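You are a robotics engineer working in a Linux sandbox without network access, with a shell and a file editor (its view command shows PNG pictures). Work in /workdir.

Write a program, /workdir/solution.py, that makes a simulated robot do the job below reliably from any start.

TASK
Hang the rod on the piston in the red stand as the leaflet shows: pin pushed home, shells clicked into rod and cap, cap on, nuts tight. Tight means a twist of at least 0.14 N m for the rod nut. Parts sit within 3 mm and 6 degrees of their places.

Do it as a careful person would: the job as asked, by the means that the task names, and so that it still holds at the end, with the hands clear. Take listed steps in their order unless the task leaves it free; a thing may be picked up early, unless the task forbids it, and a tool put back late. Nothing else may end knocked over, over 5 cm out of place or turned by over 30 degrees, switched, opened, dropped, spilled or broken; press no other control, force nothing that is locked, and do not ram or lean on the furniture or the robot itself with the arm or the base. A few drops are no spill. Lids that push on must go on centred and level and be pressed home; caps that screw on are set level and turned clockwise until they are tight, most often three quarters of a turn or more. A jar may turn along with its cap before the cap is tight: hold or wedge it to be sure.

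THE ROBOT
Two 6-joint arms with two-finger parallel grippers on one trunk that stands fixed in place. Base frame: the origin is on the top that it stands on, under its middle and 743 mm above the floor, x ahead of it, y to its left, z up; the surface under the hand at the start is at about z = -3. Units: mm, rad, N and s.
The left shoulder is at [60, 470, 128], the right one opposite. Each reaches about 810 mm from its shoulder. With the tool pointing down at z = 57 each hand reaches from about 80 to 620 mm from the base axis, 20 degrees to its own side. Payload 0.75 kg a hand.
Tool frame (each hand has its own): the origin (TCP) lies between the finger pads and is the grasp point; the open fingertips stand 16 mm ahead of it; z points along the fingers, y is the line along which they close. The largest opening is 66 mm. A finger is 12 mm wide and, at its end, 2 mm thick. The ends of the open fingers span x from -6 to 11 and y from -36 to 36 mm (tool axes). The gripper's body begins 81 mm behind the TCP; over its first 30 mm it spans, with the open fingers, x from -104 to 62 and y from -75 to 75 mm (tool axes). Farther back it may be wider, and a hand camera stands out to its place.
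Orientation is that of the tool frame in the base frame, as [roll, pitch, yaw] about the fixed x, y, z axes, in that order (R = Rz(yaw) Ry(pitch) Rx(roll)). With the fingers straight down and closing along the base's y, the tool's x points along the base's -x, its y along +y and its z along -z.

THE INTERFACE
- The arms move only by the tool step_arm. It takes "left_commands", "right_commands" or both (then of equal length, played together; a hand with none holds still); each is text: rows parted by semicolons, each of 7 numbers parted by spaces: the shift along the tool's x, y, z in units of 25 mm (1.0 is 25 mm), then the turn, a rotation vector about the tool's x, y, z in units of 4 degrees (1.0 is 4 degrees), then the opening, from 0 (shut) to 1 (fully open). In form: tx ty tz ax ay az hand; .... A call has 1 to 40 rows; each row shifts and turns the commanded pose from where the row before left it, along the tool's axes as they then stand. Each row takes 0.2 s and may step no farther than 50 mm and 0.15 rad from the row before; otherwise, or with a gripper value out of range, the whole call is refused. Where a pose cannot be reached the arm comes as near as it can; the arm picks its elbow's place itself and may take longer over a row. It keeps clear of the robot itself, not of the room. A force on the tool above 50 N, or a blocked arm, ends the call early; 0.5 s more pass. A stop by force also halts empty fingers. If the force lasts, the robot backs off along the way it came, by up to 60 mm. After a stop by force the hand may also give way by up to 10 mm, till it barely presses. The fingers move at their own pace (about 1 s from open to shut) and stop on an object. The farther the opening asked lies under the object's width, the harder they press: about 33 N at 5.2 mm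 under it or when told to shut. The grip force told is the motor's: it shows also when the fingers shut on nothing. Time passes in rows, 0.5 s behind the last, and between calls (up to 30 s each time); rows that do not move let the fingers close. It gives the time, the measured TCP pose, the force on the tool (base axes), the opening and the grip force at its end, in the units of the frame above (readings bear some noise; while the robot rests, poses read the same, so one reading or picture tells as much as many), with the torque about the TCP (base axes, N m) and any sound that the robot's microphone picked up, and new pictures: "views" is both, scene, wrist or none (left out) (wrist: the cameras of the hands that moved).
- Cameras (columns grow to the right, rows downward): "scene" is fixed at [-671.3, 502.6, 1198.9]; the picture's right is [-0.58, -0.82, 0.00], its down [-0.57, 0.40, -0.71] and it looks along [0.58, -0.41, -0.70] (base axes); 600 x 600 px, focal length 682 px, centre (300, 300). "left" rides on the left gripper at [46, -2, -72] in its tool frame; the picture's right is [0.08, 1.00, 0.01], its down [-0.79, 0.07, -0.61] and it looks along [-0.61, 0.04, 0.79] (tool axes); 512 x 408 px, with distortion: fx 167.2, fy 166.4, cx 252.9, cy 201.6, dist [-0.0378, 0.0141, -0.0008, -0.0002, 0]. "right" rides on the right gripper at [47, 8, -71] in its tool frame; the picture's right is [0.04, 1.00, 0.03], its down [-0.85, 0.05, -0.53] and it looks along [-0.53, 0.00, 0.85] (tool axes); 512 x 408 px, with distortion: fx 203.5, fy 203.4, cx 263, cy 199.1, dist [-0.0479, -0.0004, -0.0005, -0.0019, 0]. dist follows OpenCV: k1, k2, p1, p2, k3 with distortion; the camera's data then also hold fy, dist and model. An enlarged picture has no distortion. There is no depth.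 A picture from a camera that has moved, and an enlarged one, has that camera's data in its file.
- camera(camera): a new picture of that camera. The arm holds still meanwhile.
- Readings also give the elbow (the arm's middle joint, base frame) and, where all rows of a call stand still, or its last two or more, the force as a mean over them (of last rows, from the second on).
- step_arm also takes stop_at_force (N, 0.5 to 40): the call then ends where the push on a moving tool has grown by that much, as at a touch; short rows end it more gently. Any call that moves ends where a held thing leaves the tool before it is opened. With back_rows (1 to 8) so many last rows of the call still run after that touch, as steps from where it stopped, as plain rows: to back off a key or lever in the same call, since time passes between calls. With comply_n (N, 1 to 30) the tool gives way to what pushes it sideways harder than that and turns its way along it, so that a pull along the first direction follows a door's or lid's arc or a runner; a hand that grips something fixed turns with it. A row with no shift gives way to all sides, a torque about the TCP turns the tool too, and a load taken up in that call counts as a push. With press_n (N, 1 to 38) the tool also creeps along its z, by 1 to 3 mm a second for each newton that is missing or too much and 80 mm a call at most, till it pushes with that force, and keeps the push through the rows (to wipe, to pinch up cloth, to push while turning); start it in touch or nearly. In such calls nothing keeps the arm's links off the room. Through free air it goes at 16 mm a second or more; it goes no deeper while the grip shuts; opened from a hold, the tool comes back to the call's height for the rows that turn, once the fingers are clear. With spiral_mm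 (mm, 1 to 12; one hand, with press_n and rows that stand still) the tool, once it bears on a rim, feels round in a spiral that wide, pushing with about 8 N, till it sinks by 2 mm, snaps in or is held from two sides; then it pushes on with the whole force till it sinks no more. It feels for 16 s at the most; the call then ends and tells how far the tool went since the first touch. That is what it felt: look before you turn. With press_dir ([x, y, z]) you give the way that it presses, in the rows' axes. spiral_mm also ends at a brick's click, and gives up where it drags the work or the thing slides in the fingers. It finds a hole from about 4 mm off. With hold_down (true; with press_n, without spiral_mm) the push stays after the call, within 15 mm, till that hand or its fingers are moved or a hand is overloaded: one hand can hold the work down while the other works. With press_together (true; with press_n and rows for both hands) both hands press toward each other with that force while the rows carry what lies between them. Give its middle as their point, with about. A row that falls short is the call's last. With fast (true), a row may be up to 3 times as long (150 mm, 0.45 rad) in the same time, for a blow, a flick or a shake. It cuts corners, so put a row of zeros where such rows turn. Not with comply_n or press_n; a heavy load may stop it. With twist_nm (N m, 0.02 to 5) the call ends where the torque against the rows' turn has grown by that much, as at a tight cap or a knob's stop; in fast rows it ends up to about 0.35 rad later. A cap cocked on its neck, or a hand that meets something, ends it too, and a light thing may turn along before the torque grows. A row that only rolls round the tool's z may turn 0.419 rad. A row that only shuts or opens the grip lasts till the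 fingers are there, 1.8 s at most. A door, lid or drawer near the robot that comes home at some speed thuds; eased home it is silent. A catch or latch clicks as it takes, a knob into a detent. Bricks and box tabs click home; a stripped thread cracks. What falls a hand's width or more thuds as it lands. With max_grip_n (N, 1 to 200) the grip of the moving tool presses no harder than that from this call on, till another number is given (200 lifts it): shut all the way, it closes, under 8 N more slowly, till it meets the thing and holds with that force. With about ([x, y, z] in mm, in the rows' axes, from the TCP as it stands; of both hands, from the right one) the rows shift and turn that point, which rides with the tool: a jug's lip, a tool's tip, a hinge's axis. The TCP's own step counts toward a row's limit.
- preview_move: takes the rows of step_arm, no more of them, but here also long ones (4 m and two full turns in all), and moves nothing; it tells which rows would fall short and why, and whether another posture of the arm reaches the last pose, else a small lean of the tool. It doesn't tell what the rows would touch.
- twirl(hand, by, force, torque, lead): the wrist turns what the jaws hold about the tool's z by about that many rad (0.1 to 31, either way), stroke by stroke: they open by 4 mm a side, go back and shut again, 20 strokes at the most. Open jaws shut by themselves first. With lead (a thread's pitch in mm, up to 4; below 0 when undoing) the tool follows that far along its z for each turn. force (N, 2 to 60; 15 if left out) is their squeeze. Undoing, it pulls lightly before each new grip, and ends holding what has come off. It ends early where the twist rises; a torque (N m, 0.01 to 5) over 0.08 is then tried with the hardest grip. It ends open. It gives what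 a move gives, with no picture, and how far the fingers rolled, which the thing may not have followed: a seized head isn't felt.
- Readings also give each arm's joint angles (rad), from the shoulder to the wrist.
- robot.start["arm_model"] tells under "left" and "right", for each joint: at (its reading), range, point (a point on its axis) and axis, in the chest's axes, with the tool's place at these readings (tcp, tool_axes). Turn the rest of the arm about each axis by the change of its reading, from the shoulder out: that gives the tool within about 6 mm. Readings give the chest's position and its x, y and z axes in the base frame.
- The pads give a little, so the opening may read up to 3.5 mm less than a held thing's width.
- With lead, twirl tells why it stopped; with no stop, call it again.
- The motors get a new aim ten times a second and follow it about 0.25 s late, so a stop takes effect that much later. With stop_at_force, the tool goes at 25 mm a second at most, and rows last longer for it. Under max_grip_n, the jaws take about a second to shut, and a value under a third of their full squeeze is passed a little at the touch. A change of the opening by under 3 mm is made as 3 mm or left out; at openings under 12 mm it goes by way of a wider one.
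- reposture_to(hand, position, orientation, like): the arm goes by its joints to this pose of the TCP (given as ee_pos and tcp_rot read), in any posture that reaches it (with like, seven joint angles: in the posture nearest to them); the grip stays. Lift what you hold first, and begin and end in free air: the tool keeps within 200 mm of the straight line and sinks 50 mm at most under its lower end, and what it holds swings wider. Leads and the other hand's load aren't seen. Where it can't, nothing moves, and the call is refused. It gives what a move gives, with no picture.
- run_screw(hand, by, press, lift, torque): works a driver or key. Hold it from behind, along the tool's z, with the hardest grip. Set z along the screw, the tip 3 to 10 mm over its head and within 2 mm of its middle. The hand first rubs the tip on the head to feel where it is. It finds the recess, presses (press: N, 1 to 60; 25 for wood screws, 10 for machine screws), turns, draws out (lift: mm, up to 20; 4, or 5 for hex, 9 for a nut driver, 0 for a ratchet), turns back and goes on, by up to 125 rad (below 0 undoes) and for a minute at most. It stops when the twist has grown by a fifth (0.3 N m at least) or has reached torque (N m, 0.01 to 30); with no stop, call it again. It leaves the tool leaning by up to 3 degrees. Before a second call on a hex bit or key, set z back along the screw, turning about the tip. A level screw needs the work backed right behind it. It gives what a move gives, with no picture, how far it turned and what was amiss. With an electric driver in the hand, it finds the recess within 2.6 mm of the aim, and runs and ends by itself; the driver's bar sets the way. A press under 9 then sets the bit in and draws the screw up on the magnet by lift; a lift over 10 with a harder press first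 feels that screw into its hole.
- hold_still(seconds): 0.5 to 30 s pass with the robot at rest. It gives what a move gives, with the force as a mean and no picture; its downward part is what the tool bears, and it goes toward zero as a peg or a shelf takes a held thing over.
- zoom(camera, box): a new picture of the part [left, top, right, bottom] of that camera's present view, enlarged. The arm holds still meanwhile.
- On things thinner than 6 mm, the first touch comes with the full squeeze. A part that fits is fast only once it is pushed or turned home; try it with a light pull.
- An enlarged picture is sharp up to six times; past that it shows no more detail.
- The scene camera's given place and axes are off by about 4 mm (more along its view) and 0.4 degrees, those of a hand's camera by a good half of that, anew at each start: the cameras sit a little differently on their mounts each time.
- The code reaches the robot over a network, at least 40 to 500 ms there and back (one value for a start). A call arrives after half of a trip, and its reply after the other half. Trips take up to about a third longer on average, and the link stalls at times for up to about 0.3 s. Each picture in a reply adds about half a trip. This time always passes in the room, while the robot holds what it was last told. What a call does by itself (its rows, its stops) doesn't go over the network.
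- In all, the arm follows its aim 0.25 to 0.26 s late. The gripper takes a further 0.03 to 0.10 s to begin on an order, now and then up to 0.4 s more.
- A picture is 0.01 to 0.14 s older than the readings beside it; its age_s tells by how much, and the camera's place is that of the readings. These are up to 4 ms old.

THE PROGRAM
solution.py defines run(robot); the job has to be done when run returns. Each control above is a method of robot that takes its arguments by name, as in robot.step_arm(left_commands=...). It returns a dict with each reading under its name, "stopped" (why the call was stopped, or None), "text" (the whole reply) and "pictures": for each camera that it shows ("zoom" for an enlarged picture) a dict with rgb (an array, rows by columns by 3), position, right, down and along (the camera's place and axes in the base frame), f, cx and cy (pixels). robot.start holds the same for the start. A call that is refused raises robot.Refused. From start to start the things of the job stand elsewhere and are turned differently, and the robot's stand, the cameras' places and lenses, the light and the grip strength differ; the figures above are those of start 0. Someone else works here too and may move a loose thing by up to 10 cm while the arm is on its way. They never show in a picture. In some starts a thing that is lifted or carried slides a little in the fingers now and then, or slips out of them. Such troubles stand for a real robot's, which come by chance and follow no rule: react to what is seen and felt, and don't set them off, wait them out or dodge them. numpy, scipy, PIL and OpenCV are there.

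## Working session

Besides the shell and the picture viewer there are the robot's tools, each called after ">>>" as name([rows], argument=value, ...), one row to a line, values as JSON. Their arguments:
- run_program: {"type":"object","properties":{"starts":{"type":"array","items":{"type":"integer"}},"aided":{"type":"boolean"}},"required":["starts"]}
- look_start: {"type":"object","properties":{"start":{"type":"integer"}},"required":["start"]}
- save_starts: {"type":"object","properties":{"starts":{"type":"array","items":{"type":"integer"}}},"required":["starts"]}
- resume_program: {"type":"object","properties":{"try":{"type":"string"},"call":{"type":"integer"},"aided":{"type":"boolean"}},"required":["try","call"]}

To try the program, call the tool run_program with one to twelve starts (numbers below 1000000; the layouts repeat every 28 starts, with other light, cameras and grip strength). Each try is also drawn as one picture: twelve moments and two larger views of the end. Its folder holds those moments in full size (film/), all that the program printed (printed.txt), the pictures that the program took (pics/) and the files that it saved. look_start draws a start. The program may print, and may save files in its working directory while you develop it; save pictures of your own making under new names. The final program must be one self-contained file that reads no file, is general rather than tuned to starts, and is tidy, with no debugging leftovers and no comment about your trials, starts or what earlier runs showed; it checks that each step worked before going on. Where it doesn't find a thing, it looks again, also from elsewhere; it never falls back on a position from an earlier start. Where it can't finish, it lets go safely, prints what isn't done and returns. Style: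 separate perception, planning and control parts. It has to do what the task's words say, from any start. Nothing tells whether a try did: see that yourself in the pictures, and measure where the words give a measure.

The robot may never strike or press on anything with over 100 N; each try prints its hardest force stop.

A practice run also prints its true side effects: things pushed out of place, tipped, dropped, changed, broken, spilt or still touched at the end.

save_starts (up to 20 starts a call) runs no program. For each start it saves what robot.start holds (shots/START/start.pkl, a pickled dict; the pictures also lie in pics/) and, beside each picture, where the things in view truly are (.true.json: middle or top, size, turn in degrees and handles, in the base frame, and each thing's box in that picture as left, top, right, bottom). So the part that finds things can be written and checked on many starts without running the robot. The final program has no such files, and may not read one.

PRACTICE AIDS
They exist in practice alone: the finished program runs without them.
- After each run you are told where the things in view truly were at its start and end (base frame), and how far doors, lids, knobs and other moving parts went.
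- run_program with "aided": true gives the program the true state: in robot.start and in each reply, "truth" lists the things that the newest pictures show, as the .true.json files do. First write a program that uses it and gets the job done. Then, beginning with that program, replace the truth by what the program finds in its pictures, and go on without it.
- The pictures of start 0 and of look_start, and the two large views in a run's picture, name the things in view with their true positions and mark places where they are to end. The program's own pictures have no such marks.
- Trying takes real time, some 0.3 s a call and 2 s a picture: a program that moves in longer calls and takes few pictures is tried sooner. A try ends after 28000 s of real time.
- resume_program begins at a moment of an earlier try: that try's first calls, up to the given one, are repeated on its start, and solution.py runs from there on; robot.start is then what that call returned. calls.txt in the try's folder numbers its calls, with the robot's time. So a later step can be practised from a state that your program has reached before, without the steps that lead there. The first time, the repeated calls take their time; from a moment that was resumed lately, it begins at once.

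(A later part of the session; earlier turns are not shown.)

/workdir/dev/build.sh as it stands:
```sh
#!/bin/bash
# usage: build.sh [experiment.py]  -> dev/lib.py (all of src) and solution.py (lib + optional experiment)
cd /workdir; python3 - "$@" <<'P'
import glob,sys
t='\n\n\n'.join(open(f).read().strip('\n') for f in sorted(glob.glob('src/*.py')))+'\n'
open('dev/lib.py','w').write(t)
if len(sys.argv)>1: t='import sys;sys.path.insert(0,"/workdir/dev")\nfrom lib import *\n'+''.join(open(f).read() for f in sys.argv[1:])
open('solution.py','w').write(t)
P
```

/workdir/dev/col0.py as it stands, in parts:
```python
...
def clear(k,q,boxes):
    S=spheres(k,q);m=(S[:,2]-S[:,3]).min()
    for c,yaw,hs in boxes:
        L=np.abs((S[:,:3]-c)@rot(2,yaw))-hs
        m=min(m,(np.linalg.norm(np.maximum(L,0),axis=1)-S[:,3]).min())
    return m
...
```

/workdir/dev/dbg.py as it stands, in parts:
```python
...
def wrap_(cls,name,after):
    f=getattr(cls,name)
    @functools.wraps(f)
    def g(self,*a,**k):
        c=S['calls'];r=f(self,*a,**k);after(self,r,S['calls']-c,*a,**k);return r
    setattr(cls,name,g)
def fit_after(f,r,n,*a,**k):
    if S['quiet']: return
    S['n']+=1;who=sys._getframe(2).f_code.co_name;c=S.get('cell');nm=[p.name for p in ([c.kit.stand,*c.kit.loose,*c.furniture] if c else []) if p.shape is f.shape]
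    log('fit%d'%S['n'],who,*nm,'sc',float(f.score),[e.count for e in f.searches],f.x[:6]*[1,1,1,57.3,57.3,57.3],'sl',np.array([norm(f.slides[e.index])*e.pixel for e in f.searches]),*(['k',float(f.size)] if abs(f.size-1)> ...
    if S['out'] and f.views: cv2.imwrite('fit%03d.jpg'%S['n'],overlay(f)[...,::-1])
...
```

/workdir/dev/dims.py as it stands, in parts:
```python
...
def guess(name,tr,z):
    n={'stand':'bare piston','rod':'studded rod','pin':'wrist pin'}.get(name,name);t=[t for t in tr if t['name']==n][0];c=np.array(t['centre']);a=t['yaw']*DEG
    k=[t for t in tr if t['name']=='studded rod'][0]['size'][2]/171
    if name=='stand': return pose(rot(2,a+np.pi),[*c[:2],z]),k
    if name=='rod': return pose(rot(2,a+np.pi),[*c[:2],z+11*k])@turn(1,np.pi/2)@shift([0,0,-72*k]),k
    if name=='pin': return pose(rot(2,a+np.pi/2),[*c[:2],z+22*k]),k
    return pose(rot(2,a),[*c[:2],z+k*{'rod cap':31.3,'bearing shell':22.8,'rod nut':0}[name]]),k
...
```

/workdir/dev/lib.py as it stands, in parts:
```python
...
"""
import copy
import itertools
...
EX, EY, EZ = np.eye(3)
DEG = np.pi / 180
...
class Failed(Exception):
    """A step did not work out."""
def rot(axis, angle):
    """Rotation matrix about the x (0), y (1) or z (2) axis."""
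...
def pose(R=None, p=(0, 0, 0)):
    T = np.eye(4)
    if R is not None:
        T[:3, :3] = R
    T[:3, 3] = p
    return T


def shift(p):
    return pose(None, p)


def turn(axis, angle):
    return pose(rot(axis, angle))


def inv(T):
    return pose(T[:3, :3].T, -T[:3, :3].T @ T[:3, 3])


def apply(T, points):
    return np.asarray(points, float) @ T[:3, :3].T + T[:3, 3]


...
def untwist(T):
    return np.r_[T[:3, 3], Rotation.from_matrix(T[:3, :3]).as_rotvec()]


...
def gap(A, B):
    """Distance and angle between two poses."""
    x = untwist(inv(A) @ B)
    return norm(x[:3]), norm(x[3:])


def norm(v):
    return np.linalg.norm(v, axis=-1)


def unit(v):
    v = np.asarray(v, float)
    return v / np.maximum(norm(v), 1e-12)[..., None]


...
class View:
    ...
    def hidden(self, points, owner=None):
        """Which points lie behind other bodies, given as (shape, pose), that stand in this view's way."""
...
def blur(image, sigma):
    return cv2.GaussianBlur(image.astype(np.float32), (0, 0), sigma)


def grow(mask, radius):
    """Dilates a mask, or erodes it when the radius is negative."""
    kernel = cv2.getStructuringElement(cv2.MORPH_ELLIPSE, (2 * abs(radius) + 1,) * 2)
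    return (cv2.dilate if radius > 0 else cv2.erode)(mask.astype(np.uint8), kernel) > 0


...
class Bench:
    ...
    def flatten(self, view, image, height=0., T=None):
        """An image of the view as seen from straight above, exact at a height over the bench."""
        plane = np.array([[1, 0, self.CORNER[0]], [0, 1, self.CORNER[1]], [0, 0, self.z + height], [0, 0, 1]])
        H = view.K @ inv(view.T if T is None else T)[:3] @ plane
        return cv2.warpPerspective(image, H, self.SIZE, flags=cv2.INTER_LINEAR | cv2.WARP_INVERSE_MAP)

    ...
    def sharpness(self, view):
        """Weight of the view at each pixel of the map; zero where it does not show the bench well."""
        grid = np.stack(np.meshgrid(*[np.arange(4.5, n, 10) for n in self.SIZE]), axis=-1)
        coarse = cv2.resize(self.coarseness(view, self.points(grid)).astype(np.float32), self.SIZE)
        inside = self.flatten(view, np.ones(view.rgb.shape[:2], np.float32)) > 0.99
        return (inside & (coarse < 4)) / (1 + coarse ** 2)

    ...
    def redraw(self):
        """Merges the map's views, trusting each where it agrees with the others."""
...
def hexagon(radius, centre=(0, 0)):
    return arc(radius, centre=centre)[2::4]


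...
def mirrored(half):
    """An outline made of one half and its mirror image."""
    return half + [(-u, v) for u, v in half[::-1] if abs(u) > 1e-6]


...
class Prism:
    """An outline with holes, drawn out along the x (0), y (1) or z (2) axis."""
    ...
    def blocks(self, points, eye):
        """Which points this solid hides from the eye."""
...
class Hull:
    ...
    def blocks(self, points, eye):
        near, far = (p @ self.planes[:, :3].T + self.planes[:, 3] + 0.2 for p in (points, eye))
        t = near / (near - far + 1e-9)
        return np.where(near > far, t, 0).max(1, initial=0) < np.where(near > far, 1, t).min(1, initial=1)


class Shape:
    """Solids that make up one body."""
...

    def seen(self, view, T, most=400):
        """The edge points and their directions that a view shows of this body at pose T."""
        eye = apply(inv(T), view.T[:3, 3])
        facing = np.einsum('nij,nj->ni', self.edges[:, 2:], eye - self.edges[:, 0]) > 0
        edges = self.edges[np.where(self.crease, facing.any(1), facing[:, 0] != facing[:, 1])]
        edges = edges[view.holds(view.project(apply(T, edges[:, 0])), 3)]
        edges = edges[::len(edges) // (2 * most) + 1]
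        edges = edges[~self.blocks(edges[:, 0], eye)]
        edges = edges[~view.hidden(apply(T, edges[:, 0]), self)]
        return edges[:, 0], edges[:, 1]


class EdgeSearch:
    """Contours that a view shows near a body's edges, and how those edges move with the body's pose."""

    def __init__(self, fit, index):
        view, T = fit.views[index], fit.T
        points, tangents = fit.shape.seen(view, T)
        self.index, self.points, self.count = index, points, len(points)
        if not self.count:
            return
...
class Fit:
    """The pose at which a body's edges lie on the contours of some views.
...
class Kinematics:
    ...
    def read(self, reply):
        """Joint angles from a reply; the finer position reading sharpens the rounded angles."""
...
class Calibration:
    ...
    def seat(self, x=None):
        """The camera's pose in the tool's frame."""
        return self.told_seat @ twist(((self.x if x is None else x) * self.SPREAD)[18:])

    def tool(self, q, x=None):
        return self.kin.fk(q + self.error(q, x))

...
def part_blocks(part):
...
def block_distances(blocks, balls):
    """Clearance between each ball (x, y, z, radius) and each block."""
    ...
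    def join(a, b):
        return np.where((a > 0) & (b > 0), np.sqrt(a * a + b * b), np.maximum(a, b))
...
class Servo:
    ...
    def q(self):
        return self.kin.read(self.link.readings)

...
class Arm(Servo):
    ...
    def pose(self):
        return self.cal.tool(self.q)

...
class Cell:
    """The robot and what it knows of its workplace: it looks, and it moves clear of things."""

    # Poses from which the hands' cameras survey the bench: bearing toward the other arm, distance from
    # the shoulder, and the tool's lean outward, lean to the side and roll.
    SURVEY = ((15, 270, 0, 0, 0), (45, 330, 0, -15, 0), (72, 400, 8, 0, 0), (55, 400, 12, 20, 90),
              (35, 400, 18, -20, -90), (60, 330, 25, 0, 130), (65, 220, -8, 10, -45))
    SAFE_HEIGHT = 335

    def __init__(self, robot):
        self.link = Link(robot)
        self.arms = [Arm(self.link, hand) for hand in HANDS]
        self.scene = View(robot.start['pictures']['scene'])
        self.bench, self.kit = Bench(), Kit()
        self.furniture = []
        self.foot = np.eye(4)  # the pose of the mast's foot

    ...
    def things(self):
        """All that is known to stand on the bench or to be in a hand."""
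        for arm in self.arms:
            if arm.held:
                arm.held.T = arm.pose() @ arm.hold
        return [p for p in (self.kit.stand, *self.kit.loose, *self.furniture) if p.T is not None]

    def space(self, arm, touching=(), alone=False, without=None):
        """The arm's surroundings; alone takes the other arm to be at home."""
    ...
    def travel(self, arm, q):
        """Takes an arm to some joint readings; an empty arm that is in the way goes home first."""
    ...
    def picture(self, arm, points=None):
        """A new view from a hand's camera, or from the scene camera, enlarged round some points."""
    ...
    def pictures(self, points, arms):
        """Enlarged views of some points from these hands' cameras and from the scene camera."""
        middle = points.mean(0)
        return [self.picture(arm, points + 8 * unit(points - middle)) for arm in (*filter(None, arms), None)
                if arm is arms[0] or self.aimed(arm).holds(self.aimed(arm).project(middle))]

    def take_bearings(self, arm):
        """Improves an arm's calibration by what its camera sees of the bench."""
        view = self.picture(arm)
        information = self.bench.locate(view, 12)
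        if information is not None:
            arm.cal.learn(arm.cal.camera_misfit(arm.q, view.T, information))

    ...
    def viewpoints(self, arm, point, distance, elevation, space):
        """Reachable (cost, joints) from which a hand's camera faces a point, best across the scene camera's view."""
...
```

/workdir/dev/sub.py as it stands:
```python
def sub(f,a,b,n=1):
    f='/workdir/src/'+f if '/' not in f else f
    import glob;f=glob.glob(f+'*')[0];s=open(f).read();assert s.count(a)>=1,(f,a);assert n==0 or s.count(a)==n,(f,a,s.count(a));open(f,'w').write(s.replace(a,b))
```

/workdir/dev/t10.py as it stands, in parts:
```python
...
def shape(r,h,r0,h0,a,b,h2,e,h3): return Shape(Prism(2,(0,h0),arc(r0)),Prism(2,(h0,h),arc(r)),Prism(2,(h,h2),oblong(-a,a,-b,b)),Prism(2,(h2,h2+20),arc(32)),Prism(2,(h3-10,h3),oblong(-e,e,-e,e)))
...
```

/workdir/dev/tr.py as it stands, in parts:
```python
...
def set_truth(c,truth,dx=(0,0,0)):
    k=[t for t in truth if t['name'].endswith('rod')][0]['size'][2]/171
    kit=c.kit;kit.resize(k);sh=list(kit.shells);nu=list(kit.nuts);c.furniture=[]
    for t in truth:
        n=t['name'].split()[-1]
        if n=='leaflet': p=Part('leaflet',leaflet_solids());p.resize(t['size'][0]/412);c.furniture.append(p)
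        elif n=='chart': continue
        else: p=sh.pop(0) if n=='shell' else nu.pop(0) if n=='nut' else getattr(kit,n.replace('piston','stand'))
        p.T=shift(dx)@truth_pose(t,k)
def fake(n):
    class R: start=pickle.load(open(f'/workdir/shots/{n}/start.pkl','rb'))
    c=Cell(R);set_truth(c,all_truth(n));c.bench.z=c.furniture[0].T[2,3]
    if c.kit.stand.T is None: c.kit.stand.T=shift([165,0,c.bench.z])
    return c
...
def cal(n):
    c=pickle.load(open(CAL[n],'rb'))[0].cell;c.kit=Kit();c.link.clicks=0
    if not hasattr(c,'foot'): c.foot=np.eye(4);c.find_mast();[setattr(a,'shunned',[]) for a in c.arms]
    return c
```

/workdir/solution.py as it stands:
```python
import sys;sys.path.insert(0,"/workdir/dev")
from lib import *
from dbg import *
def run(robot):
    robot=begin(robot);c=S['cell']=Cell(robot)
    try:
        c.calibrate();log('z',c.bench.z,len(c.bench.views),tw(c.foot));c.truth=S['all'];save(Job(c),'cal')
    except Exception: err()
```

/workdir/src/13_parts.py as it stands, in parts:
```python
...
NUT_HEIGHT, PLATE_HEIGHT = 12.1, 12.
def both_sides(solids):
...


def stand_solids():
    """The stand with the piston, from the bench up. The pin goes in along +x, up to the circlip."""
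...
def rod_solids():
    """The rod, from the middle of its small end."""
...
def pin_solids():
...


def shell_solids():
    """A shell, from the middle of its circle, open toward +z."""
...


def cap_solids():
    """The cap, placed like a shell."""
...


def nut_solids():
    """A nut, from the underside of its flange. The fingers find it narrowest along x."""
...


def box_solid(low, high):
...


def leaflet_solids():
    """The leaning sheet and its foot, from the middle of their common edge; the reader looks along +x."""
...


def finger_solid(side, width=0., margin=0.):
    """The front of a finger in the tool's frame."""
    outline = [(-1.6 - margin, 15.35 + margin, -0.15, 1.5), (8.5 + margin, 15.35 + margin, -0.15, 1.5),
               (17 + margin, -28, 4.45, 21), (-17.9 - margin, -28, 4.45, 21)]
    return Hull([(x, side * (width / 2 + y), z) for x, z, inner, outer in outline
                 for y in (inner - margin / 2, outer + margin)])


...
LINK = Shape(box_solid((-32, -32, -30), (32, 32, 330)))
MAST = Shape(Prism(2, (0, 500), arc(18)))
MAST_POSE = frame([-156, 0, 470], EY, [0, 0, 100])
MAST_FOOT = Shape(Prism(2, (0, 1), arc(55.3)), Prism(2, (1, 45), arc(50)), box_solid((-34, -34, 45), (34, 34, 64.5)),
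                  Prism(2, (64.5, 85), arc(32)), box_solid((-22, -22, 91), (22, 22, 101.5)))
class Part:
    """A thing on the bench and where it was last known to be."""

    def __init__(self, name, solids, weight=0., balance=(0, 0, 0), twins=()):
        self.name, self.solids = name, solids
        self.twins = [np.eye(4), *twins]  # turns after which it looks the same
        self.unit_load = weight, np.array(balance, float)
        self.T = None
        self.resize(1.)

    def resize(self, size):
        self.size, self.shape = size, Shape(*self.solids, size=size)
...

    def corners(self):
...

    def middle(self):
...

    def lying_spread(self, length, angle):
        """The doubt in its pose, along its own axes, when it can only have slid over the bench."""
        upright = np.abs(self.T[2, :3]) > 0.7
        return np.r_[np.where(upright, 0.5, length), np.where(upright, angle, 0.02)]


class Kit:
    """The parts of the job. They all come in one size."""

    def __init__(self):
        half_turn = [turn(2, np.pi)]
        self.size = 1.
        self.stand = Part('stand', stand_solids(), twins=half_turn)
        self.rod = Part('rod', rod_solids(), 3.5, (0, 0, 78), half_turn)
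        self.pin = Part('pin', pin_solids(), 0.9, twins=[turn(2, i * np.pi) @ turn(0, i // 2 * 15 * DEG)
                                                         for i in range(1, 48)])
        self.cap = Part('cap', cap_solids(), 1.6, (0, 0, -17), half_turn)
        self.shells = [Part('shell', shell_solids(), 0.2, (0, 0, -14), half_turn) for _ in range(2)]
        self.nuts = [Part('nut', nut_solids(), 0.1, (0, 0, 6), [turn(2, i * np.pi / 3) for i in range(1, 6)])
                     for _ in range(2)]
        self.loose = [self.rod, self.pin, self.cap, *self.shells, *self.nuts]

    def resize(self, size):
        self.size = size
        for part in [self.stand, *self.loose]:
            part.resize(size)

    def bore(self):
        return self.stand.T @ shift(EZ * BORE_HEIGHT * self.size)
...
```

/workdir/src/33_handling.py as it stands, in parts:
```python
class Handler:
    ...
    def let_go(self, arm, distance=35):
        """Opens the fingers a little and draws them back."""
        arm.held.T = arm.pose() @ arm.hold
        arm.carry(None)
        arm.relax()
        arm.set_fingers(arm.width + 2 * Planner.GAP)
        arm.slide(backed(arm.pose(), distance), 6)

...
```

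View /tmp/a.png

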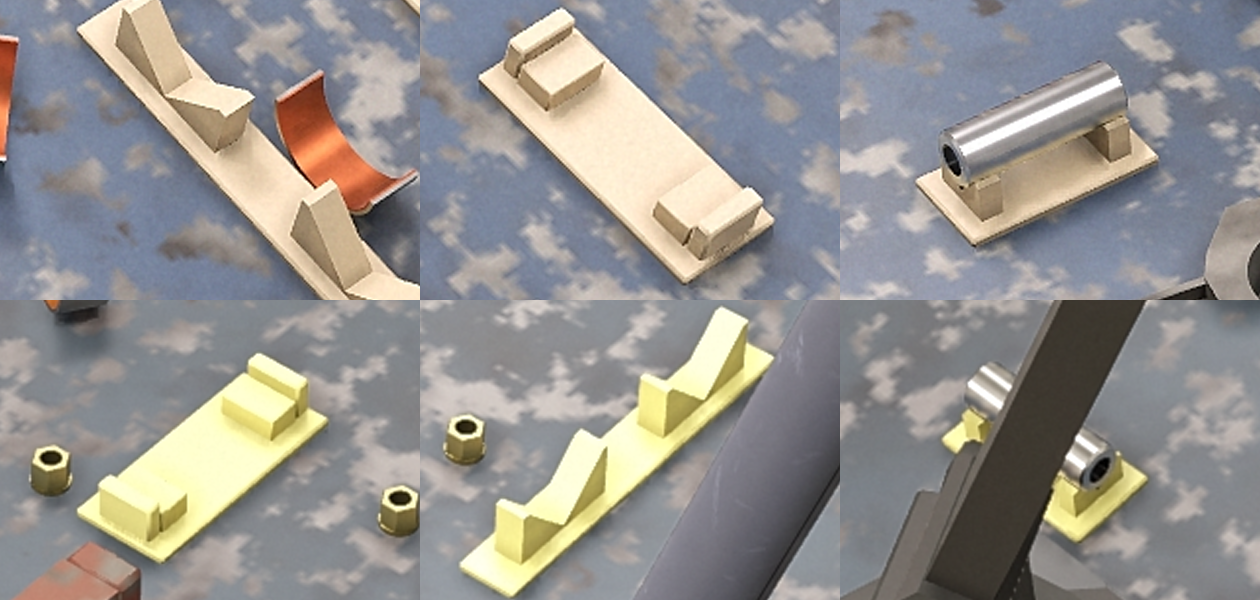

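```bash
cd /workdir/dev; python3 - <<'E'
from sub import sub
sub('11','''    def seen(self, view, T, most=400):
        """The edge points and their directions that a view shows of this body at pose T."""
        eye = apply(inv(T), view.T[:3, 3])
        facing = np.einsum('nij,nj->ni', self.edges[:, 2:], eye - self.edges[:, 0]) > 0
        edges = self.edges[np.where(self.crease, facing.any(1), facing[:, 0] != facing[:, 1])]
''','''    def facing(self, eye):
        """The creases that are turned toward the eye, and the outline that it sees."""
        facing = np.einsum('nij,nj->ni', self.edges[:, 2:], eye - self.edges[:, 0]) > 0
        return self.edges[np.where(self.crease, facing.any(1), facing[:, 0] != facing[:, 1])]

    def seen(self, view, T, most=400):
        """The edge points and their directions that a view shows of this body at pose T."""
        eye = apply(inv(T), view.T[:3, 3])
        edges = self.facing(eye)
''')
sub('13','''def finger_solid(''','''def tray_solids():
    return [box_solid((-19, -48, 0), (19, 48, 3))] + both_sides(lambda s: [
        box_solid((-11.1, 25.0 * s, 3), (11.1, 38.0 * s, 10.0)), box_solid((-11.0, 38.5 * s, 3), (11.0, 43.5 * s, 17.0))])


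def cradle_solids():
    return [box_solid((-10, -80, 0), (10, 80, 3))] + both_sides(lambda s: [
        Prism(0, (-5, 5), np.add(mirrored([(23, 3), (23, 23), (0, 6)]), (42 * s, 0)))])


def pin_rest_solids():
    return [box_solid((-33.5, -17, 0), (33.5, 17, 3))] + both_sides(lambda s: [
        box_solid((19.5 * s, -11, 3), (25.5 * s, 11, 16))])


def finger_solid(''')
sub('13','''balance=(0, 0, 0), twins=()):''','''balance=(0, 0, 0), twins=(), rests=()):''')
sub('13','''        self.unit_load =''','''        self.rests = list(rests) or [np.eye(4)]  # the ways in which it can lie, the most usual first
        self.unit_load =''')
s=open('../src/13_parts.py').read();a=s.index("        half_turn = [turn");b=s.index("        self.loose =")
s=s[:a]+'''        half_turn = [turn(2, np.pi)]
        upright, flat, overturned = (turn(1, angle * DEG) for angle in (0, 90, 180))
        self.size = 1.
        self.leaflet = Part('leaflet', leaflet_solids())
        self.tray = Part('tray', tray_solids(), twins=half_turn)
        self.cradle = Part('cradle', cradle_solids(), twins=half_turn)
        self.pin_rest = Part('pin rest', pin_rest_solids(), twins=half_turn)
        self.stand = Part('stand', stand_solids(), twins=half_turn)
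        self.rod = Part('rod', rod_solids(), 3.5, (0, 0, 78), half_turn, [flat])
        self.pin = Part('pin', pin_solids(), 0.9, rests=[upright, flat],
                        twins=[turn(2, i * np.pi) @ turn(0, i // 2 * 15 * DEG) for i in range(1, 48)])
        self.cap = Part('cap', cap_solids(), 1.6, (0, 0, -17), half_turn, [upright, flat, overturned])
        self.shells = [Part('shell', shell_solids(), 0.2, (0, 0, -14), half_turn, [upright, flat, overturned])
                       for _ in range(2)]
        self.nuts = [Part('nut', nut_solids(), 0.1, (0, 0, 6), [turn(2, i * np.pi / 3) for i in range(1, 6)],
                          [upright, flat, overturned]) for _ in range(2)]
        self.fixed = [self.stand, self.tray, self.cradle, self.pin_rest]
'''+s[b:]
s=s.replace("for part in [self.stand, *self.loose]:","for part in self.fixed + self.loose:")
open('../src/13_parts.py','w').write(s)
E
cat > ../src/14_search.py <<'E'
class Search:
    """Combs the bench for a part, by the level edges on which several views agree."""

    CELL, LAYER, SECTORS = 2, 3, 12  # mm a cell, mm between heights, directions of edges

    def __init__(self, bench, views):
        self.bench, self.views, self.layers = bench, views, {}
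        self.size = tuple(n // self.CELL for n in bench.SIZE)
        self.fields = [self.field(view) for view in views]

    def cells(self, points):
        return (np.asarray(points)[..., :2] - self.bench.CORNER + 0.5) / self.CELL - 0.5

    def points(self, cells):
        return self.bench.points((np.asarray(cells) + 0.5) * self.CELL - 0.5)

    def field(self, view):
        """A view from above: its edges as doubled-angle vectors times its weight, and that weight."""
        image = blur(self.bench.flatten(view, np.sqrt(view.rgb + np.float32(10))), 0.7)
        gx, gy = cv2.Sobel(image, -1, 1, 0), cv2.Sobel(image, -1, 0, 1)
        field = cv2.resize(np.dstack([(gx * gx - gy * gy).sum(2), 2 * (gx * gy).sum(2)]), self.size)
        weight = cv2.erode(cv2.resize(self.bench.sharpness(view), self.size), np.ones((3, 3)))
        coarse = cv2.resize(weight, None, fx=0.2, fy=0.2) > 0
        coarse[coarse] = ~view.hidden(self.points(np.argwhere(coarse)[:, ::-1] * 5 + 2) + 10 * EZ)
        weight *= cv2.resize(coarse.astype(np.float32), self.size)
        usual = np.percentile(norm(field[weight > 0]), 80) if weight.any() else 1
        return np.dstack([field * (weight / (norm(field) + np.float32(usual)))[..., None], weight])

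    def layer(self, index):
        """For each direction, how surely there is an edge in each cell at one height."""
        if index not in self.layers:
            total = 0
            for view, field in zip(self.views, self.fields):
                share = index * self.LAYER / (view.T[2, 3] - self.bench.z)
                shrink = np.column_stack([np.eye(2) * (1 - share), self.cells(view.T[:3, 3]) * share])
                total = total + cv2.warpAffine(field, shrink, self.size)
            mean = total[..., :2] / (total[..., 2:] + np.float32(0.1))
            turns = np.arange(self.SECTORS, dtype=np.float32) * np.float32(2 * np.pi / self.SECTORS)
            maps = [np.maximum(mean[..., 0] * np.cos(a) + mean[..., 1] * np.sin(a) - 0.3 * norm(mean), 0) for a in turns]
            self.layers[index] = [cv2.convertScaleAbs(m + cv2.dilate(m, None), alpha=180) for m in maps]
        return self.layers[index]

    def stencil(self, shape, T):
        """Level edge points, with their directions, that show from above when a body has pose T."""
        shown = []
        for x, y in hexagon(200):
            eye = apply(inv(T), (x, y, 500))
            edges = shape.facing(eye)
            shown.append(edges[~shape.blocks(edges[:, 0], eye), :2])
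        edges = np.concatenate(shown)
        points, tangents = apply(T, edges[:, 0]), edges[:, 1] @ T[:3, :3].T
        level = np.flatnonzero((np.abs(tangents[:, 2]) < 0.8) & (points[:, 2] < 66))
        chosen = np.random.default_rng(0).choice(level, 120)
        return points[chosen], np.arctan2(tangents[chosen, 1], tangents[chosen, 0])

    def sweep(self, part, rest, window):
        """For each cell of a window, the best merit of a part lying there, and the turn that gives it."""
        points, headings = self.stencil(part.shape, rest)
        radius = norm(points[:, :2]).max()
        repeats = sum((rest @ twin @ inv(rest))[2, 2] > 0.99 for twin in part.twins)
        low, high = window
        best, turns = np.zeros((2, *(high - low)[::-1]), np.float32)
        for angle in np.linspace(0, 2 * np.pi / repeats, int(1.5 * radius / repeats) + 1, endpoint=False):
            offsets = np.round(points @ rot(2, angle).T / [self.CELL, self.CELL, self.LAYER]).astype(int)
            sectors = np.round((headings + angle + np.pi / 2) / np.pi * self.SECTORS).astype(int) % self.SECTORS
            merit = np.zeros(best.shape, np.uint16)
            for offset, sector in zip(offsets, sectors):
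                (x0, y0), (x1, y1) = np.maximum(low + offset[:2], 0), np.minimum(high + offset[:2], self.size)
                x, y = low + offset[:2]
                merit[y0 - y:y1 - y, x0 - x:x1 - x] += self.layer(offset[2])[sector][y0:y1, x0:x1]
            turns[merit > best] = angle
            best = np.maximum(best, merit)
        return best / 255 / len(points), turns

    def taken(self, others, height):
        """The cells in which other things reach above some height."""
        mask = np.zeros(self.size[::-1], np.uint8)
        for other in others:
            for box in other.shape.boxes:
                points = apply(other.T, corners(box[0] - 2, box[1] + 2))
                if points[:, 2].min() < self.bench.z + height < points[:, 2].max():
                    cv2.fillConvexPoly(mask, cv2.convexHull(np.round(self.cells(points)).astype(np.int32)), 1)
        return mask > 0

    def guesses(self, part, rests, others, near=(0, 0), reach=2000, count=6):
        """The likeliest (merit, pose) of a part within reach of a place."""
        window = np.clip(self.cells(np.add(near[:2], [[-reach], [reach]])), [0, 0], self.size).astype(int)
        (x0, y0), (x1, y1) = window
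        found = []
        for rest in rests:
            merit, turns = self.sweep(part, rest, window)
            merit[self.taken(others, apply(rest, part.shape.middle)[2])[y0:y1, x0:x1]] = 0
            for _ in range(count):
                _, peak, _, cell = cv2.minMaxLoc(merit)
                found.append((peak, pose(rot(2, turns[cell[::-1]]), self.points(window[0] + cell)) @ rest))
                cv2.circle(merit, cell, 7, 0, -1)
        return sorted(found, key=lambda guess: -guess[0])[:count]

    def best_views(self, part, T, count=5):
        """The views that show most of a part at pose T."""
        column, row = np.clip(self.cells(apply(T, part.outline)), 0, np.subtract(self.size, 1)).astype(int).T
        weights = np.array([field[row, column, 2].mean() for field in self.fields])
        return [self.views[i] for i in np.argsort(-weights)[:count] if weights[i] > 0]
E
python3 - <<'E'
from sub import sub
sub('13','''    def lying_spread(''','''    def lying(self, rest, height=0.):
        """Its pose when it lies in one of its ways, with its middle over the origin."""
        x, y, _ = apply(rest, self.shape.middle)
        return shift([-x, -y, height - apply(rest, self.shape.corners)[:, 2].min()]) @ rest

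    def lying_spread(''')
sub('32',"        self.furniture = []\n","")
sub('32',"(self.kit.stand, *self.kit.loose, *self.furniture)","(self.kit.leaflet, *self.kit.fixed, *self.kit.loose)")
sub('/workdir/dev/tr.py',"p=Part('leaflet',leaflet_solids());p.resize(t['size'][0]/412);c.furniture.append(p)","p=kit.leaflet;p.resize(t['size'][0]/412)")
sub('/workdir/dev/tr.py',"c.furniture[0]","c.kit.leaflet")
sub('/workdir/dev/dbg.py',"[c.kit.stand,*c.kit.loose,*c.furniture]","[c.kit.leaflet,*c.kit.fixed,*c.kit.loose]")
E
cat > t13.py <<'E'
from dbg import *
import tr
np.set_printoptions(precision=0)
for n in map(int,sys.argv[1:]):
    c=tr.cal(n);tr.set_truth(c,c.truth,c.foot[:3,3]);kit=c.kit;t=time.time();s=Search(c.bench,c.bench.views);out=[];others=[]
    for p in [kit.stand,kit.leaflet,kit.rod,kit.tray,kit.cradle,kit.pin,kit.cap,kit.shells[0],kit.nuts[0]]:
        rests=[p.lying(r,h) for r in p.rests[:2 if p.name=='shell' else 1] for h in ([12*kit.size] if p.name=='pin' else [0,12*kit.size] if p.name=='shell' else [0])]
        G=s.guesses(p,rests,others,count=4 if p.name in('shell','nut') else 2);tt=[q.middle() for q in kit.loose+kit.fixed+[kit.leaflet] if q.name==p.name and q.T is not None]
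        out.append(p.name[:4]+' '+' '.join('%d%s'%(m*100,'*' if any(norm(apply(T,p.shape.middle)-x)<(30 if p.name=='leaflet' else 9) for x in tt) else '') for m,T in G))
        if p.T is None: p.T=G[0][1]
        others+=[q for q in kit.loose+kit.fixed+[kit.leaflet] if q.name==p.name and q.T is not None]
    print(n,'%.0fs'%(time.time()-t),' | '.join(out),flush=True)
E
./build.sh; (python3 t13.py 28 29 30 31 33 35 & python3 t13.py 36 37 39 40 41 42; wait) 2>&1
```

```text
36 9s stan 37* 25 | leaf 52 51 | rod 45* 31 | tray 39 35 | crad 46 46 | pin 41* 40 | cap 42* 34 | shel 54* 46* 43 42 | nut 49* 44* 35 35
28 10s stan 36* 23 | leaf 52 52 | rod 48* 32 | tray 40 31 | crad 40 38 | pin 34* 32 | cap 33* 31 | shel 51* 40 40* 38 | nut 46* 44* 34 34
29 8s stan 38* 24 | leaf 51 51* | rod 47* 29 | tray 57 38 | crad 41 41 | pin 36 36 | cap 44* 33 | shel 51* 48* 43 43 | nut 45* 42* 29 28
37 9s stan 39* 30 | leaf 53* 50 | rod 44* 28 | tray 31 31 | crad 47 40 | pin 41* 40 | cap 45* 31 | shel 67* 52 50* 50 | nut 49* 42* 33 32
30 9s stan 39* 26 | leaf 55 53 | rod 41* 32 | tray 60 43 | crad 50 46 | pin 49* 42 | cap 41* 30 | shel 59* 58* 42 39 | nut 54* 46* 38 36
39 8s stan 34* 23 | leaf 53 53 | rod 44* 32 | tray 43 32 | crad 44 42 | pin 43 37* | cap 41* 31 | shel 50* 47* 41 40 | nut 51* 43* 37 34
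40 9s stan 32* 23 | leaf 53 51 | rod 47* 29 | tray 45 30 | crad 45 45 | pin 38 36 | cap 39* 31 | shel 52* 45* 40 39 | nut 42* 42* 30 28
31 9s stan 33* 23 | leaf 50* 50 | rod 43* 37 | tray 50 36 | crad 45 44 | pin 48 45 | cap 47* 43 | shel 61* 59 48* 47 | nut 46* 45* 37 34
33 9s stan 38* 25 | leaf 46 45 | rod 32* 25 | tray 49 37 | crad 45 40 | pin 36 34 | cap 49* 30 | shel 52* 52* 41 40 | nut 46* 42* 36 35
41 9s stan 39* 26 | leaf 46 46 | rod 48* 32 | tray 52 38 | crad 46 37 | pin 37 35 | cap 49* 34 | shel 52* 49* 45 38 | nut 45* 42* 32 32
35 9s stan 36* 28 | leaf 52 52 | rod 45* 31 | tray 52 36 | crad 46 41 | pin 45 44 | cap 57* 32 | shel 72* 59 48 45 | nut 47* 43* 39 34
42 9s stan 37* 28 | leaf 51 51 | rod 44* 29 | tray 58 41 | crad 49 43 | pin 39 38* | cap 44* 31 | shel 44* 44* 41 40 | nut 47* 45* 37 32
```

```bash
cd /workdir/dev; python3 - <<'E'
from sub import sub
sub('14',"cv2.circle(merit, cell, 7, 0, -1)","cv2.circle(merit, cell, int(4 + norm(part.shape.high - part.shape.low) / 12), 0, -1)")
E
cat > t13.py <<'E'
from dbg import *
import tr
np.set_printoptions(precision=0)
for n in map(int,sys.argv[1:]):
    c=tr.cal(n);tr.set_truth(c,c.truth,c.foot[:3,3]);kit=c.kit;t=time.time();s=Search(c.bench,c.bench.views);out=[];others=[]
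    for p in [kit.stand,kit.leaflet,kit.rod,kit.tray,kit.cradle,kit.pin_rest,kit.pin,kit.cap,kit.shells[0],kit.nuts[0]]:
        rests=[p.lying(r,h) for r in p.rests[:2 if p.name=='shell' else 1] for h in ([12*kit.size] if p.name=='pin' else [0,12*kit.size] if p.name=='shell' else [0])]
        G=s.guesses(p,rests,others,count=8 if p.name in('shell','nut','leaflet','pin') else 3);tt=[q.middle() for q in kit.loose+kit.fixed+[kit.leaflet] if q.name==p.name and q.T is not None]
        F=[];T0=p.T
        for m,T in G:
            p.T=T;V=s.best_views(p,T,12 if p is kit.leaflet else 5)
            f=Fit(p.shape,V,T,[4,20,1,.002,.002,.015,.05] if p is kit.leaflet else np.maximum(p.lying_spread(2,.06),[1,1,1,0,0,0]),0.5,(0,0,0) if p is kit.leaflet else None);F.append((f.score,m,f.T))
        p.T=T0;F.sort(key=lambda f:-f[0]-f[1])
        out.append(p.name[:4]+' '+' '.join('%d/%d%s'%(m*100,sc*100,'*' if any(norm(apply(T,p.shape.middle)-x)<(15 if p.name=='leaflet' else 6) for x in tt) else '') for sc,m,T in F[:3 if p.name in('shell','nut') else 2]))
        if p.T is None: p.T=F[0][2]
        others+=[q for q in kit.loose+kit.fixed[:3]+[kit.leaflet] if q.name==p.name and q.T is not None]
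    print(n,'%.0fs'%(time.time()-t),'|'.join(out[1:]),flush=True)
E
./build.sh; export OPENBLAS_NUM_THREADS=1; (python3 t13.py 28 29 31 33 & python3 t13.py 35 37 40 42; wait) 2>&1
```

```text
35 23s leaf 50/20 48/18|rod 45/44* 28/16|tray 52/35 35/21|crad 46/33 41/14|pin  37/24 32/17|pin 38/40* 42/29|cap 57/55* 32/11|shel 72/52* 59/38 45/29|nut 47/38* 43/36* 39/18
28 24s leaf 48/59* 46/20|rod 48/43* 31/16|tray 40/24 31/21|crad 40/28 36/14|pin  35/32 28/17|pin 34/36* 32/27|cap 33/40* 30/20|shel 51/40* 40/38* 40/23|nut 46/43* 44/32* 31/23
37 24s leaf 53/47* 48/17|rod 44/41* 28/11|tray 31/20 29/14|crad 47/29 39/26|pin  35/28 33/24|pin 41/37* 40/30|cap 45/45* 31/19|shel 67/57* 50/51* 52/45|nut 49/32* 42/35* 33/25
29 23s leaf 51/50* 40/48|rod 47/42* 28/15|tray 57/37 33/23|crad 41/31 41/21|pin  43/23 36/23|pin 36/34* 36/23|cap 44/44* 33/14|shel 51/41* 48/41* 43/26|nut 45/46* 42/38* 29/21
31 21s leaf 50/50* 48/17|rod 43/40* 37/7|tray 50/35 31/21|crad 43/32 45/26|pin  37/31 31/11|pin 41/42* 48/22|cap 47/48* 43/23|shel 61/54* 59/44 48/49*|nut 46/39* 45/40* 34/27
40 23s leaf 43/47* 46/25|rod 47/42* 29/15|tray 45/30 30/21|crad 44/30 45/19|pin  36/25 30/17|pin 34/37* 36/22|cap 39/40* 31/14|shel 52/40* 45/45* 35/30|nut 42/31* 42/28* 30/22
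33 23s leaf 41/63* 40/25|rod 32/34* 25/10|tray 49/30 32/19|crad 45/33 38/20|pin  29/25 32/19|pin 36/20 30/24|cap 49/48* 30/22|shel 52/53* 52/47* 41/36|nut 46/34 42/35* 34/21
42 24s leaf 51/61* 51/20|rod 44/36* 29/11|tray 58/30 34/19|crad 49/29 39/11|pin  37/29 36/23|pin 38/35* 36/29|cap 44/44* 31/11|shel 44/42 44/40 41/18|nut 47/39 45/35 32/19
```

```bash
cd /workdir/dev; python3 - <<'E'
from sub import sub
sub('10','''        for w, p in zip(weights, patterns):
            rest = total - w * p
            agreement = blur(p * rest, 4) / np.sqrt(blur(p * p, 4) * blur(rest * rest, 4) + 1e-10)
            w *= 0.02 + np.clip(2.5 * agreement - 1.25, 0, 1)
''','''        offered = sum(weights)
        for w, p in zip(weights, patterns):
            rest = total - w * p
            agreement = blur(p * rest, 4) / np.sqrt(blur(p * p, 4) * blur(rest * rest, 4) + 1e-10)
            w *= 0.02 + np.clip(2.5 * agreement - 1.25, 0, 1)
        self.bare = blur(sum(weights) > 0.35 * offered, 5) > 0.5
''')
sub('10',"        self.speckle = None\n","        self.speckle, self.bare = None, None\n")
E
./build.sh; python3 - <<'E'
from dbg import *
import tr
ims=[]
for n in (33,35,29):
    c=tr.cal(n);b=c.bench;b.redraw()
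    vs=b.views[6:];W=np.array([b.sharpness(v) for v in vs]);I=np.array([b.flatten(v,v.rgb) for v in vs]);k=W.argmax(0)
    im=np.take_along_axis(I,k[None,...,None],0)[0]
    for m in (im,np.dstack([b.bare.astype(np.uint8)*255]*3)): ims.append(cv2.resize(np.rot90(m)[:,::-1],None,fx=.4,fy=.4,interpolation=cv2.INTER_AREA))
cv2.imwrite('/tmp/a.png',np.hstack([np.vstack(ims[i:i+2]) for i in (0,2,4)])[...,::-1])
E
```

```text
(no output)
```

View /tmp/a.png

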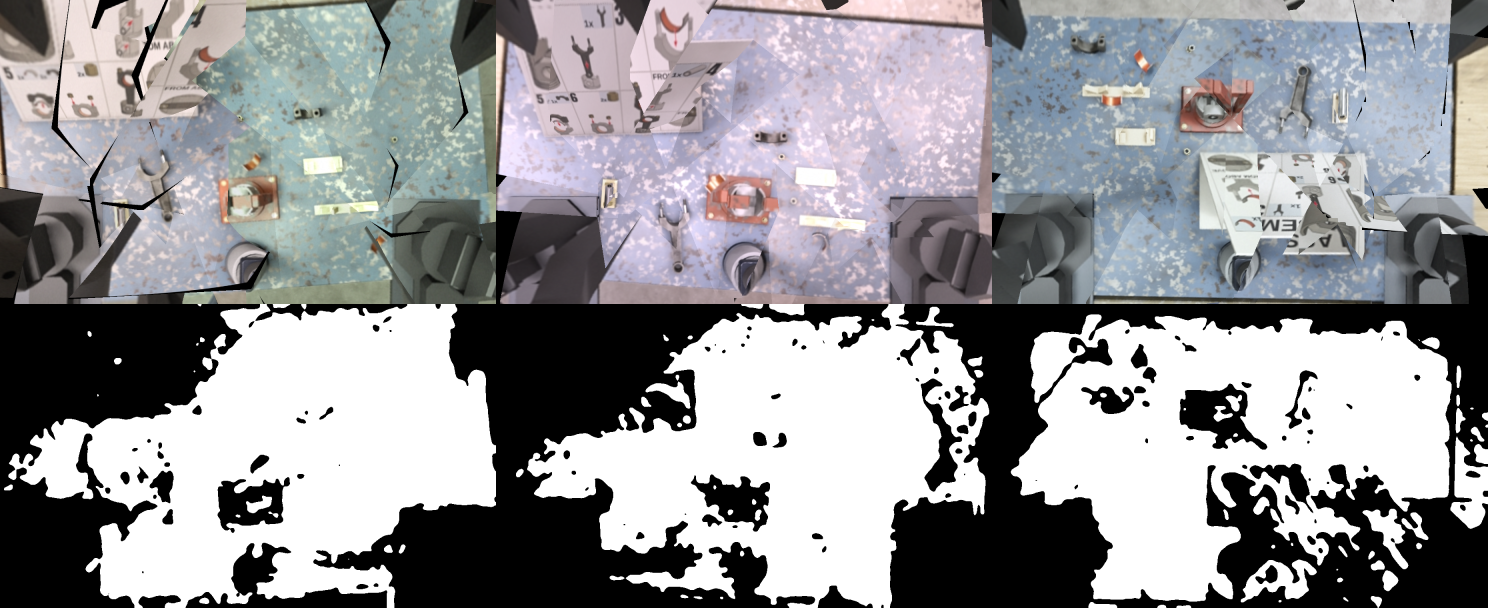

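```bash
cd /workdir/dev; python3 - <<'E'
from sub import sub
s=open('../src/14_search.py').read();a=s.index("    def taken(")
s=s[:a]+'''    def taken(self, bodies, height):
        """The cells in which some bodies, given as (shape, pose), reach through a height."""
        mask = np.zeros(self.size[::-1], np.uint8)
        for shape, T in bodies:
            for low, high in shape.boxes:
                points = apply(T, corners(low - 2, high + 2))
                if points[:, 2].min() < self.bench.z + height < points[:, 2].max():
                    cv2.fillConvexPoly(mask, cv2.convexHull(np.round(self.cells(points)).astype(np.int32)), 1)
        return mask > 0

    def guesses(self, part, rests, bodies, near, reach, count):
        """The likeliest (merit, pose) of a part within reach of a place."""
        window = np.clip(self.cells(np.add(near[:2], [[-reach], [reach]])), [[0, 0], [9, 9]],
                         np.subtract(self.size, [[9], [0]])).astype(int)
        (x0, y0), (x1, y1) = window
        extent, found = norm(part.shape.high - part.shape.low), []
        covered = cv2.resize(grow(grow(self.bench.bare, -25), 50).astype(np.uint8), self.size) if extent > 400 else 0
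        for rest in rests:
            merit, turns = self.sweep(part, rest, window)
            merit[(self.taken(bodies, apply(rest, part.shape.middle)[2]) | (covered > 0))[y0:y1, x0:x1]] = 0
            for _ in range(count):
                _, peak, _, cell = cv2.minMaxLoc(merit)
                found.append((peak, pose(rot(2, turns[cell[::-1]]), self.points(window[0] + cell)) @ rest))
                cv2.circle(merit, cell, int(4 + extent / 12), 0, -1)
        return sorted(found, key=lambda guess: -guess[0])[:count]

    def best_views(self, part, T, count):
        """The views that show most of a part at pose T."""
        column, row = np.clip(self.cells(apply(T, part.outline)), 0, np.subtract(self.size, 1)).astype(int).T
        weights = np.array([field[row, column, 2].mean() for field in self.fields])
        return [self.views[i] for i in np.argsort(-weights)[:count] if weights[i] > 0]

    def candidates(self, part, rests, bodies, near=(0, 0), reach=2000, count=8, growth=1e-5):
        """Fits of a part that lies in one of some ways beside other bodies, the likeliest first.

        growth is the doubt in its size.
        """
        rated = []
        for merit, T in self.guesses(part, rests, bodies, near, reach, count):
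            spread = np.r_[lying_spread(T, 2, 0.06), growth]
            spread[:3] += np.ptp(part.shape.corners, axis=0) * growth * [0.1, 0.7, 0] + 0.5
            fit = Fit(part.shape, self.best_views(part, T, 5 if growth < 0.01 else 10), T, spread, 0.5,
                      None if growth < 0.01 else (0, 0, 0))
            rated.append((merit + fit.score, fit))
        return [fit for _, fit in sorted(rated, key=lambda pair: -pair[0])]
'''
open('../src/14_search.py','w').write(s)
s=open('../src/13_parts.py').read();a=s.index("\n    def lying_spread(");b=s.index("class Kit")
s=s[:a]+'''
    def ways(self, count=None):
        """Its poses in the most usual ways to lie, on the bench and on a plate or a rest."""
        return [self.lying(rest, height) for rest in self.rests[:count] for height in (0, PLATE_HEIGHT * self.size)]

    def nearest(self, T):
        """Of the poses that look like T, the one most like its own."""
        return min((T @ twin for twin in self.twins), key=lambda option: gap(option, self.T)[1])

    def offset(self, T):
        """Its shift and turn from pose T, in the axes of that pose."""
        return min((untwist(inv(T) @ self.T @ twin) for twin in self.twins), key=lambda x: norm(x[3:]))

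    def mount(self, base):
        """From now on it moves with another part, or with none."""
        self.base, self.seat = base, base and inv(base.T) @ self.T


def lying_spread(T, length, angle):
    """The doubt in a pose, along its own axes, for a thing that can only have slid over the bench."""
    upright = np.abs(T[2, :3]) > 0.7
    return np.r_[np.where(upright, 0.5, length), np.where(upright, angle, 0.02)]


'''+s[b:]
s=s.replace("        self.T = None\n","        self.T, self.base, self.seat = None, None, None\n")
s=s.replace("MAST = Shape(","ARM_BASE = Shape(box_solid((-200, -100, -20), (100, 100, 60)))\nMAST = Shape(")
open('../src/13_parts.py','w').write(s)
E
cat > ../src/33_scout.py <<'E'
class Scout:
    """Finds the things on the bench, and finds them again when they have gone."""

    REACH = 150  # mm round a place that one look covers

    def __init__(self, cell):
        self.cell, self.kit = cell, cell.kit

    def bodies(self, part):
        """What takes up room on the bench, besides this part."""
        cell = self.cell
        return ([(p.shape, p.T) for p in cell.things() if part not in (p, p.base)] + [(MAST_FOOT, cell.foot)]
                + [(ARM_BASE, shift([*arm.kin.shoulder[:2], 0])) for arm in cell.arms])

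    def take_stock(self):
        """Finds what the views of the survey show. The stand gives the size of the whole kit."""
        kit, search = self.kit, Search(self.cell.bench, self.cell.bench.views)
        for part, whole in ((kit.stand, kit), (kit.leaflet, kit.leaflet)):
            fit = search.candidates(part, part.ways()[:1], self.bodies(part), growth=0.05)[0]
            if fit.score < FAINT:
                raise Failed(f'the {part.name} was not found')
            part.T = fit.T
            whole.resize(whole.size * fit.size)
        for part in (kit.rod, kit.tray, kit.cradle, kit.pin_rest, kit.pin, kit.cap, *kit.shells, *kit.nuts):
            ways = part.ways(2) if part in kit.shells else part.ways()[:1 + (part is kit.pin)]
            fit = search.candidates(part, ways, self.bodies(part), count=5)[0]
            part.T = fit.T if fit.score > (FAINT if part in kit.fixed else CLEAR) else None

    def overlook(self, place):
        """Views of the bench round a place, from the scene camera and from the hands' cameras on several sides."""
        cell, area = self.cell, place + corners(*np.outer([-1, 1], [self.REACH, self.REACH, 0]))
        views, sides = [], []
        for arm in sorted(cell.arms, key=lambda arm: (bool(arm.held), norm(arm.kin.shoulder - place))):
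            for _, q in cell.viewpoints(arm, place, 230, 1.1, cell.space(arm, alone=True)):
                side = unit((arm.cal.tool(q) @ arm.cal.seat())[:3, 3] - place)
                if len(sides) < 4 and all(norm(side - other) > 0.4 for other in sides):
                    with contextlib.suppress(Failed):
                        cell.travel(arm, q)
                        cell.take_bearings(arm, wide=True)
                        views += [cell.picture(arm, area)] + [cell.picture(None, area) for _ in range(len(sides) == 0)]
                        sides.append(side)
        return views or [cell.picture(None, area)]

    def confirm(self, part, T):
        """Tests a guess in enlarged pictures."""
        views = self.cell.pictures(apply(T, part.shape.corners))
        fit = Fit(part.shape, views, T, np.maximum(lying_spread(T, 2, part.turn_doubt), [1, 1, 1, 0.08, 0.08, 0.08]), 0.6)
        return Fit(part.shape, views, fit.T, np.repeat([1, 0.05], 3), 0.6)

    def find(self, part):
        """Looks for a part round the place where it was last known to be, then all over the bench."""
        bench, near = self.cell.bench, (self.kit.stand if part.T is None else part).middle()[:2]
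        grid = sorted(itertools.product((70, 280, 490), range(-440, 441, 220)), key=lambda xy: norm(xy - near))
        part.T = None
        part.mount(None)
        for xy in (near, *grid):
            place = np.array([*xy, bench.z])
            if xy is near or block_distances(np.array(part_blocks(self.kit.leaflet)), np.r_[place + 50 * EZ, 0][None]).min() > -40:
                search = Search(bench, self.overlook(place))
                fits = search.candidates(part, part.ways(), self.bodies(part), place, self.REACH, 12)
                fits = [self.confirm(part, fit.T) for fit in fits[:3] if fit.score > FAINT]
                best = max(fits, key=lambda fit: fit.score, default=None)
                if best and best.score > CLEAR:
                    part.T = best.T
                    return
        raise Failed(f'the {part.name} was not found')
E
git -C /workdir status >/dev/null 2>&1 || (cd /workdir && git init -q 2>/dev/null; echo $?)
mv ../src/33_handling.py ../src/34_handling.py; mv ../src/34_job.py ../src/36_job.py
python3 - <<'E'
from sub import sub
sub('00',"import copy","import contextlib\nimport copy")
sub('12',"class EdgeSearch:","FAINT, CLEAR = 0.2, 0.3  # scores of a fit that may be right, and of one that can be trusted\n\n\nclass EdgeSearch:")
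sub('13',"        self.resize(1.)\n","        self.resize(1.)\n        self.turn_doubt = 6 / norm(self.shape.high - self.shape.low)\n")
sub('32','''                arm.held.T = arm.pose() @ arm.hold
''','''                arm.held.T = arm.pose() @ arm.hold
        for part in self.kit.loose:
            if part.base:
                part.T = None if part.base.T is None else part.base.T @ part.seat
''')
sub('32',"(65, 220, -8, 10, -45))","(65, 220, -8, 10, -45), (80, 190, -10, 0, 20))")
E
cat > t13.py <<'E'
from dbg import *
import tr
np.set_printoptions(precision=0)
R=[]
wrap_(Search,'candidates',lambda s,r,n,p,*a,**k:R.append((p,r)))
for n in map(int,sys.argv[1:]):
    c=tr.cal(n);c.bench.redraw();tr.set_truth(c,c.truth,c.foot[:3,3]);K=c.kit;kit=c.kit=Kit();t=time.time();R.clear();Scout(c).take_stock();out=[]
    for p,F in R:
        tt=[q.middle() for q in K.loose+K.fixed+[K.leaflet] if q.name==p.name and q.T is not None];m=apply(F[0].T,p.shape.middle)
        d=min([norm(m-x) for x in tt],default=0)
        out.append('%s%d'%(p.name[:2],F[0].score*100)+('(%dmm)'%d if d>8 else '')+('!' if p.T is None else ''))
    print(n,'%.0fs'%(time.time()-t),'k%+.3f'%(kit.size-K.size),*out,flush=True)
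    pickle.dump(kit,open(f'/tmp/kit{n}.pkl','wb'))
E
./build.sh; export OPENBLAS_NUM_THREADS=1; (python3 t13.py 28 29 30 31 33 35 36 37 39 40 4 10 & python3 t13.py 41 42 44 45 46 48 49 50 52 55 15; wait) 2>&1
```

```text
127
28 27s k+0.004 st36 le59 ro43 tr24 cr28 pi32 pi37 ca40 sh40 sh38 nu42 nu30
41 28s k-0.003 st44 le57(28mm) ro42 tr37 cr34 pi20 pi31(18mm) ca55 sh50 sh36 nu39 nu38
29 29s k+0.002 st41 le53 ro42 tr37 cr31 pi23 pi34 ca44 sh41 sh41 nu39 nu38
42 30s k-0.001 st35 le59(32mm) ro39 tr29 cr29 pi29 pi35 ca45 sh43 sh40(9mm) nu39 nu35
30 27s k-0.001 st39 le63 ro34 tr36 cr33 pi34 pi35(11mm) ca52 sh50 sh46 nu44 nu40
44 27s k+0.001 st41 le70 ro47 tr32 cr31 pi26 pi27(410mm)! ca51 sh52 sh50 nu40 nu38
31 25s k-0.003 st43 le52(8mm) ro40 tr35 cr32 pi30 pi42 ca48 sh54 sh49 nu39 nu40
45 29s k+0.000 st45 le63 ro48 tr26 cr33 pi34 pi38 ca44 sh51 sh24(12mm)! nu25(138mm)! nu25(138mm)!
33 28s k+0.003 st35 le56(32mm) ro34 tr30 cr33 pi25 pi35(151mm) ca48 sh53 sh47 nu34 nu35
46 28s k+0.003 st38 le62 ro46 tr36 cr29 pi37 pi45 ca46 sh47 sh43 nu33 nu33
35 29s k+0.006 st39 le41 ro44 tr35 cr32 pi24 pi29(613mm)! ca54 sh52 sh37(11mm) nu38 nu36
48 29s k+0.003 st45 le57(29mm) ro40 tr34 cr25 pi21 pi31 ca56 sh50 sh57 nu54 nu48
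36 28s k+0.002 st43 le51 ro41 tr21 cr32 pi28 pi41 ca43 sh48 sh45 nu39 nu33
49 28s k+0.001 st37 le50 ro36 tr32 cr19! pi26 pi27(414mm)! ca45 sh42 sh46 nu38 nu32
37 28s k-0.002 st41 le47 ro41 tr21 cr29 pi28 pi37 ca45 sh57 sh51 nu31 nu35
50 28s k+0.002 st39 le56 ro42 tr37 cr32 pi33 pi45 ca53 sh44 sh45 nu37 nu26!
39 29s k-0.003 st40 le57 ro38 tr29 cr27 pi29 pi33 ca48 sh44 sh41 nu34 nu35
52 31s k+0.002 st40 le59 ro42 tr35 cr31 pi31 pi42 ca48 sh57 sh45 nu38 nu38
40 27s k+0.001 st34 le47 ro42 tr30 cr30 pi25 pi37 ca40 sh45 sh39 nu31 nu28!
55 29s k+0.001 st37 le40(45mm) ro43 tr35 cr35 pi33 pi29(586mm)! ca42 sh48 sh49 nu48 nu39
4 26s k-0.001 st49 le61 ro43 tr37 cr30 pi27 pi25(633mm)! ca52 sh51 sh49 nu32 nu29!
15 26s k-0.001 st39 le45(30mm) ro45 tr33 cr26 pi33 pi36 ca56 sh64 sh52 nu38 nu28!
10 25s k+0.004 st38 le49 ro44 tr26 cr30 pi32 pi30(12mm) ca48 sh46 sh44 nu40 nu32
```

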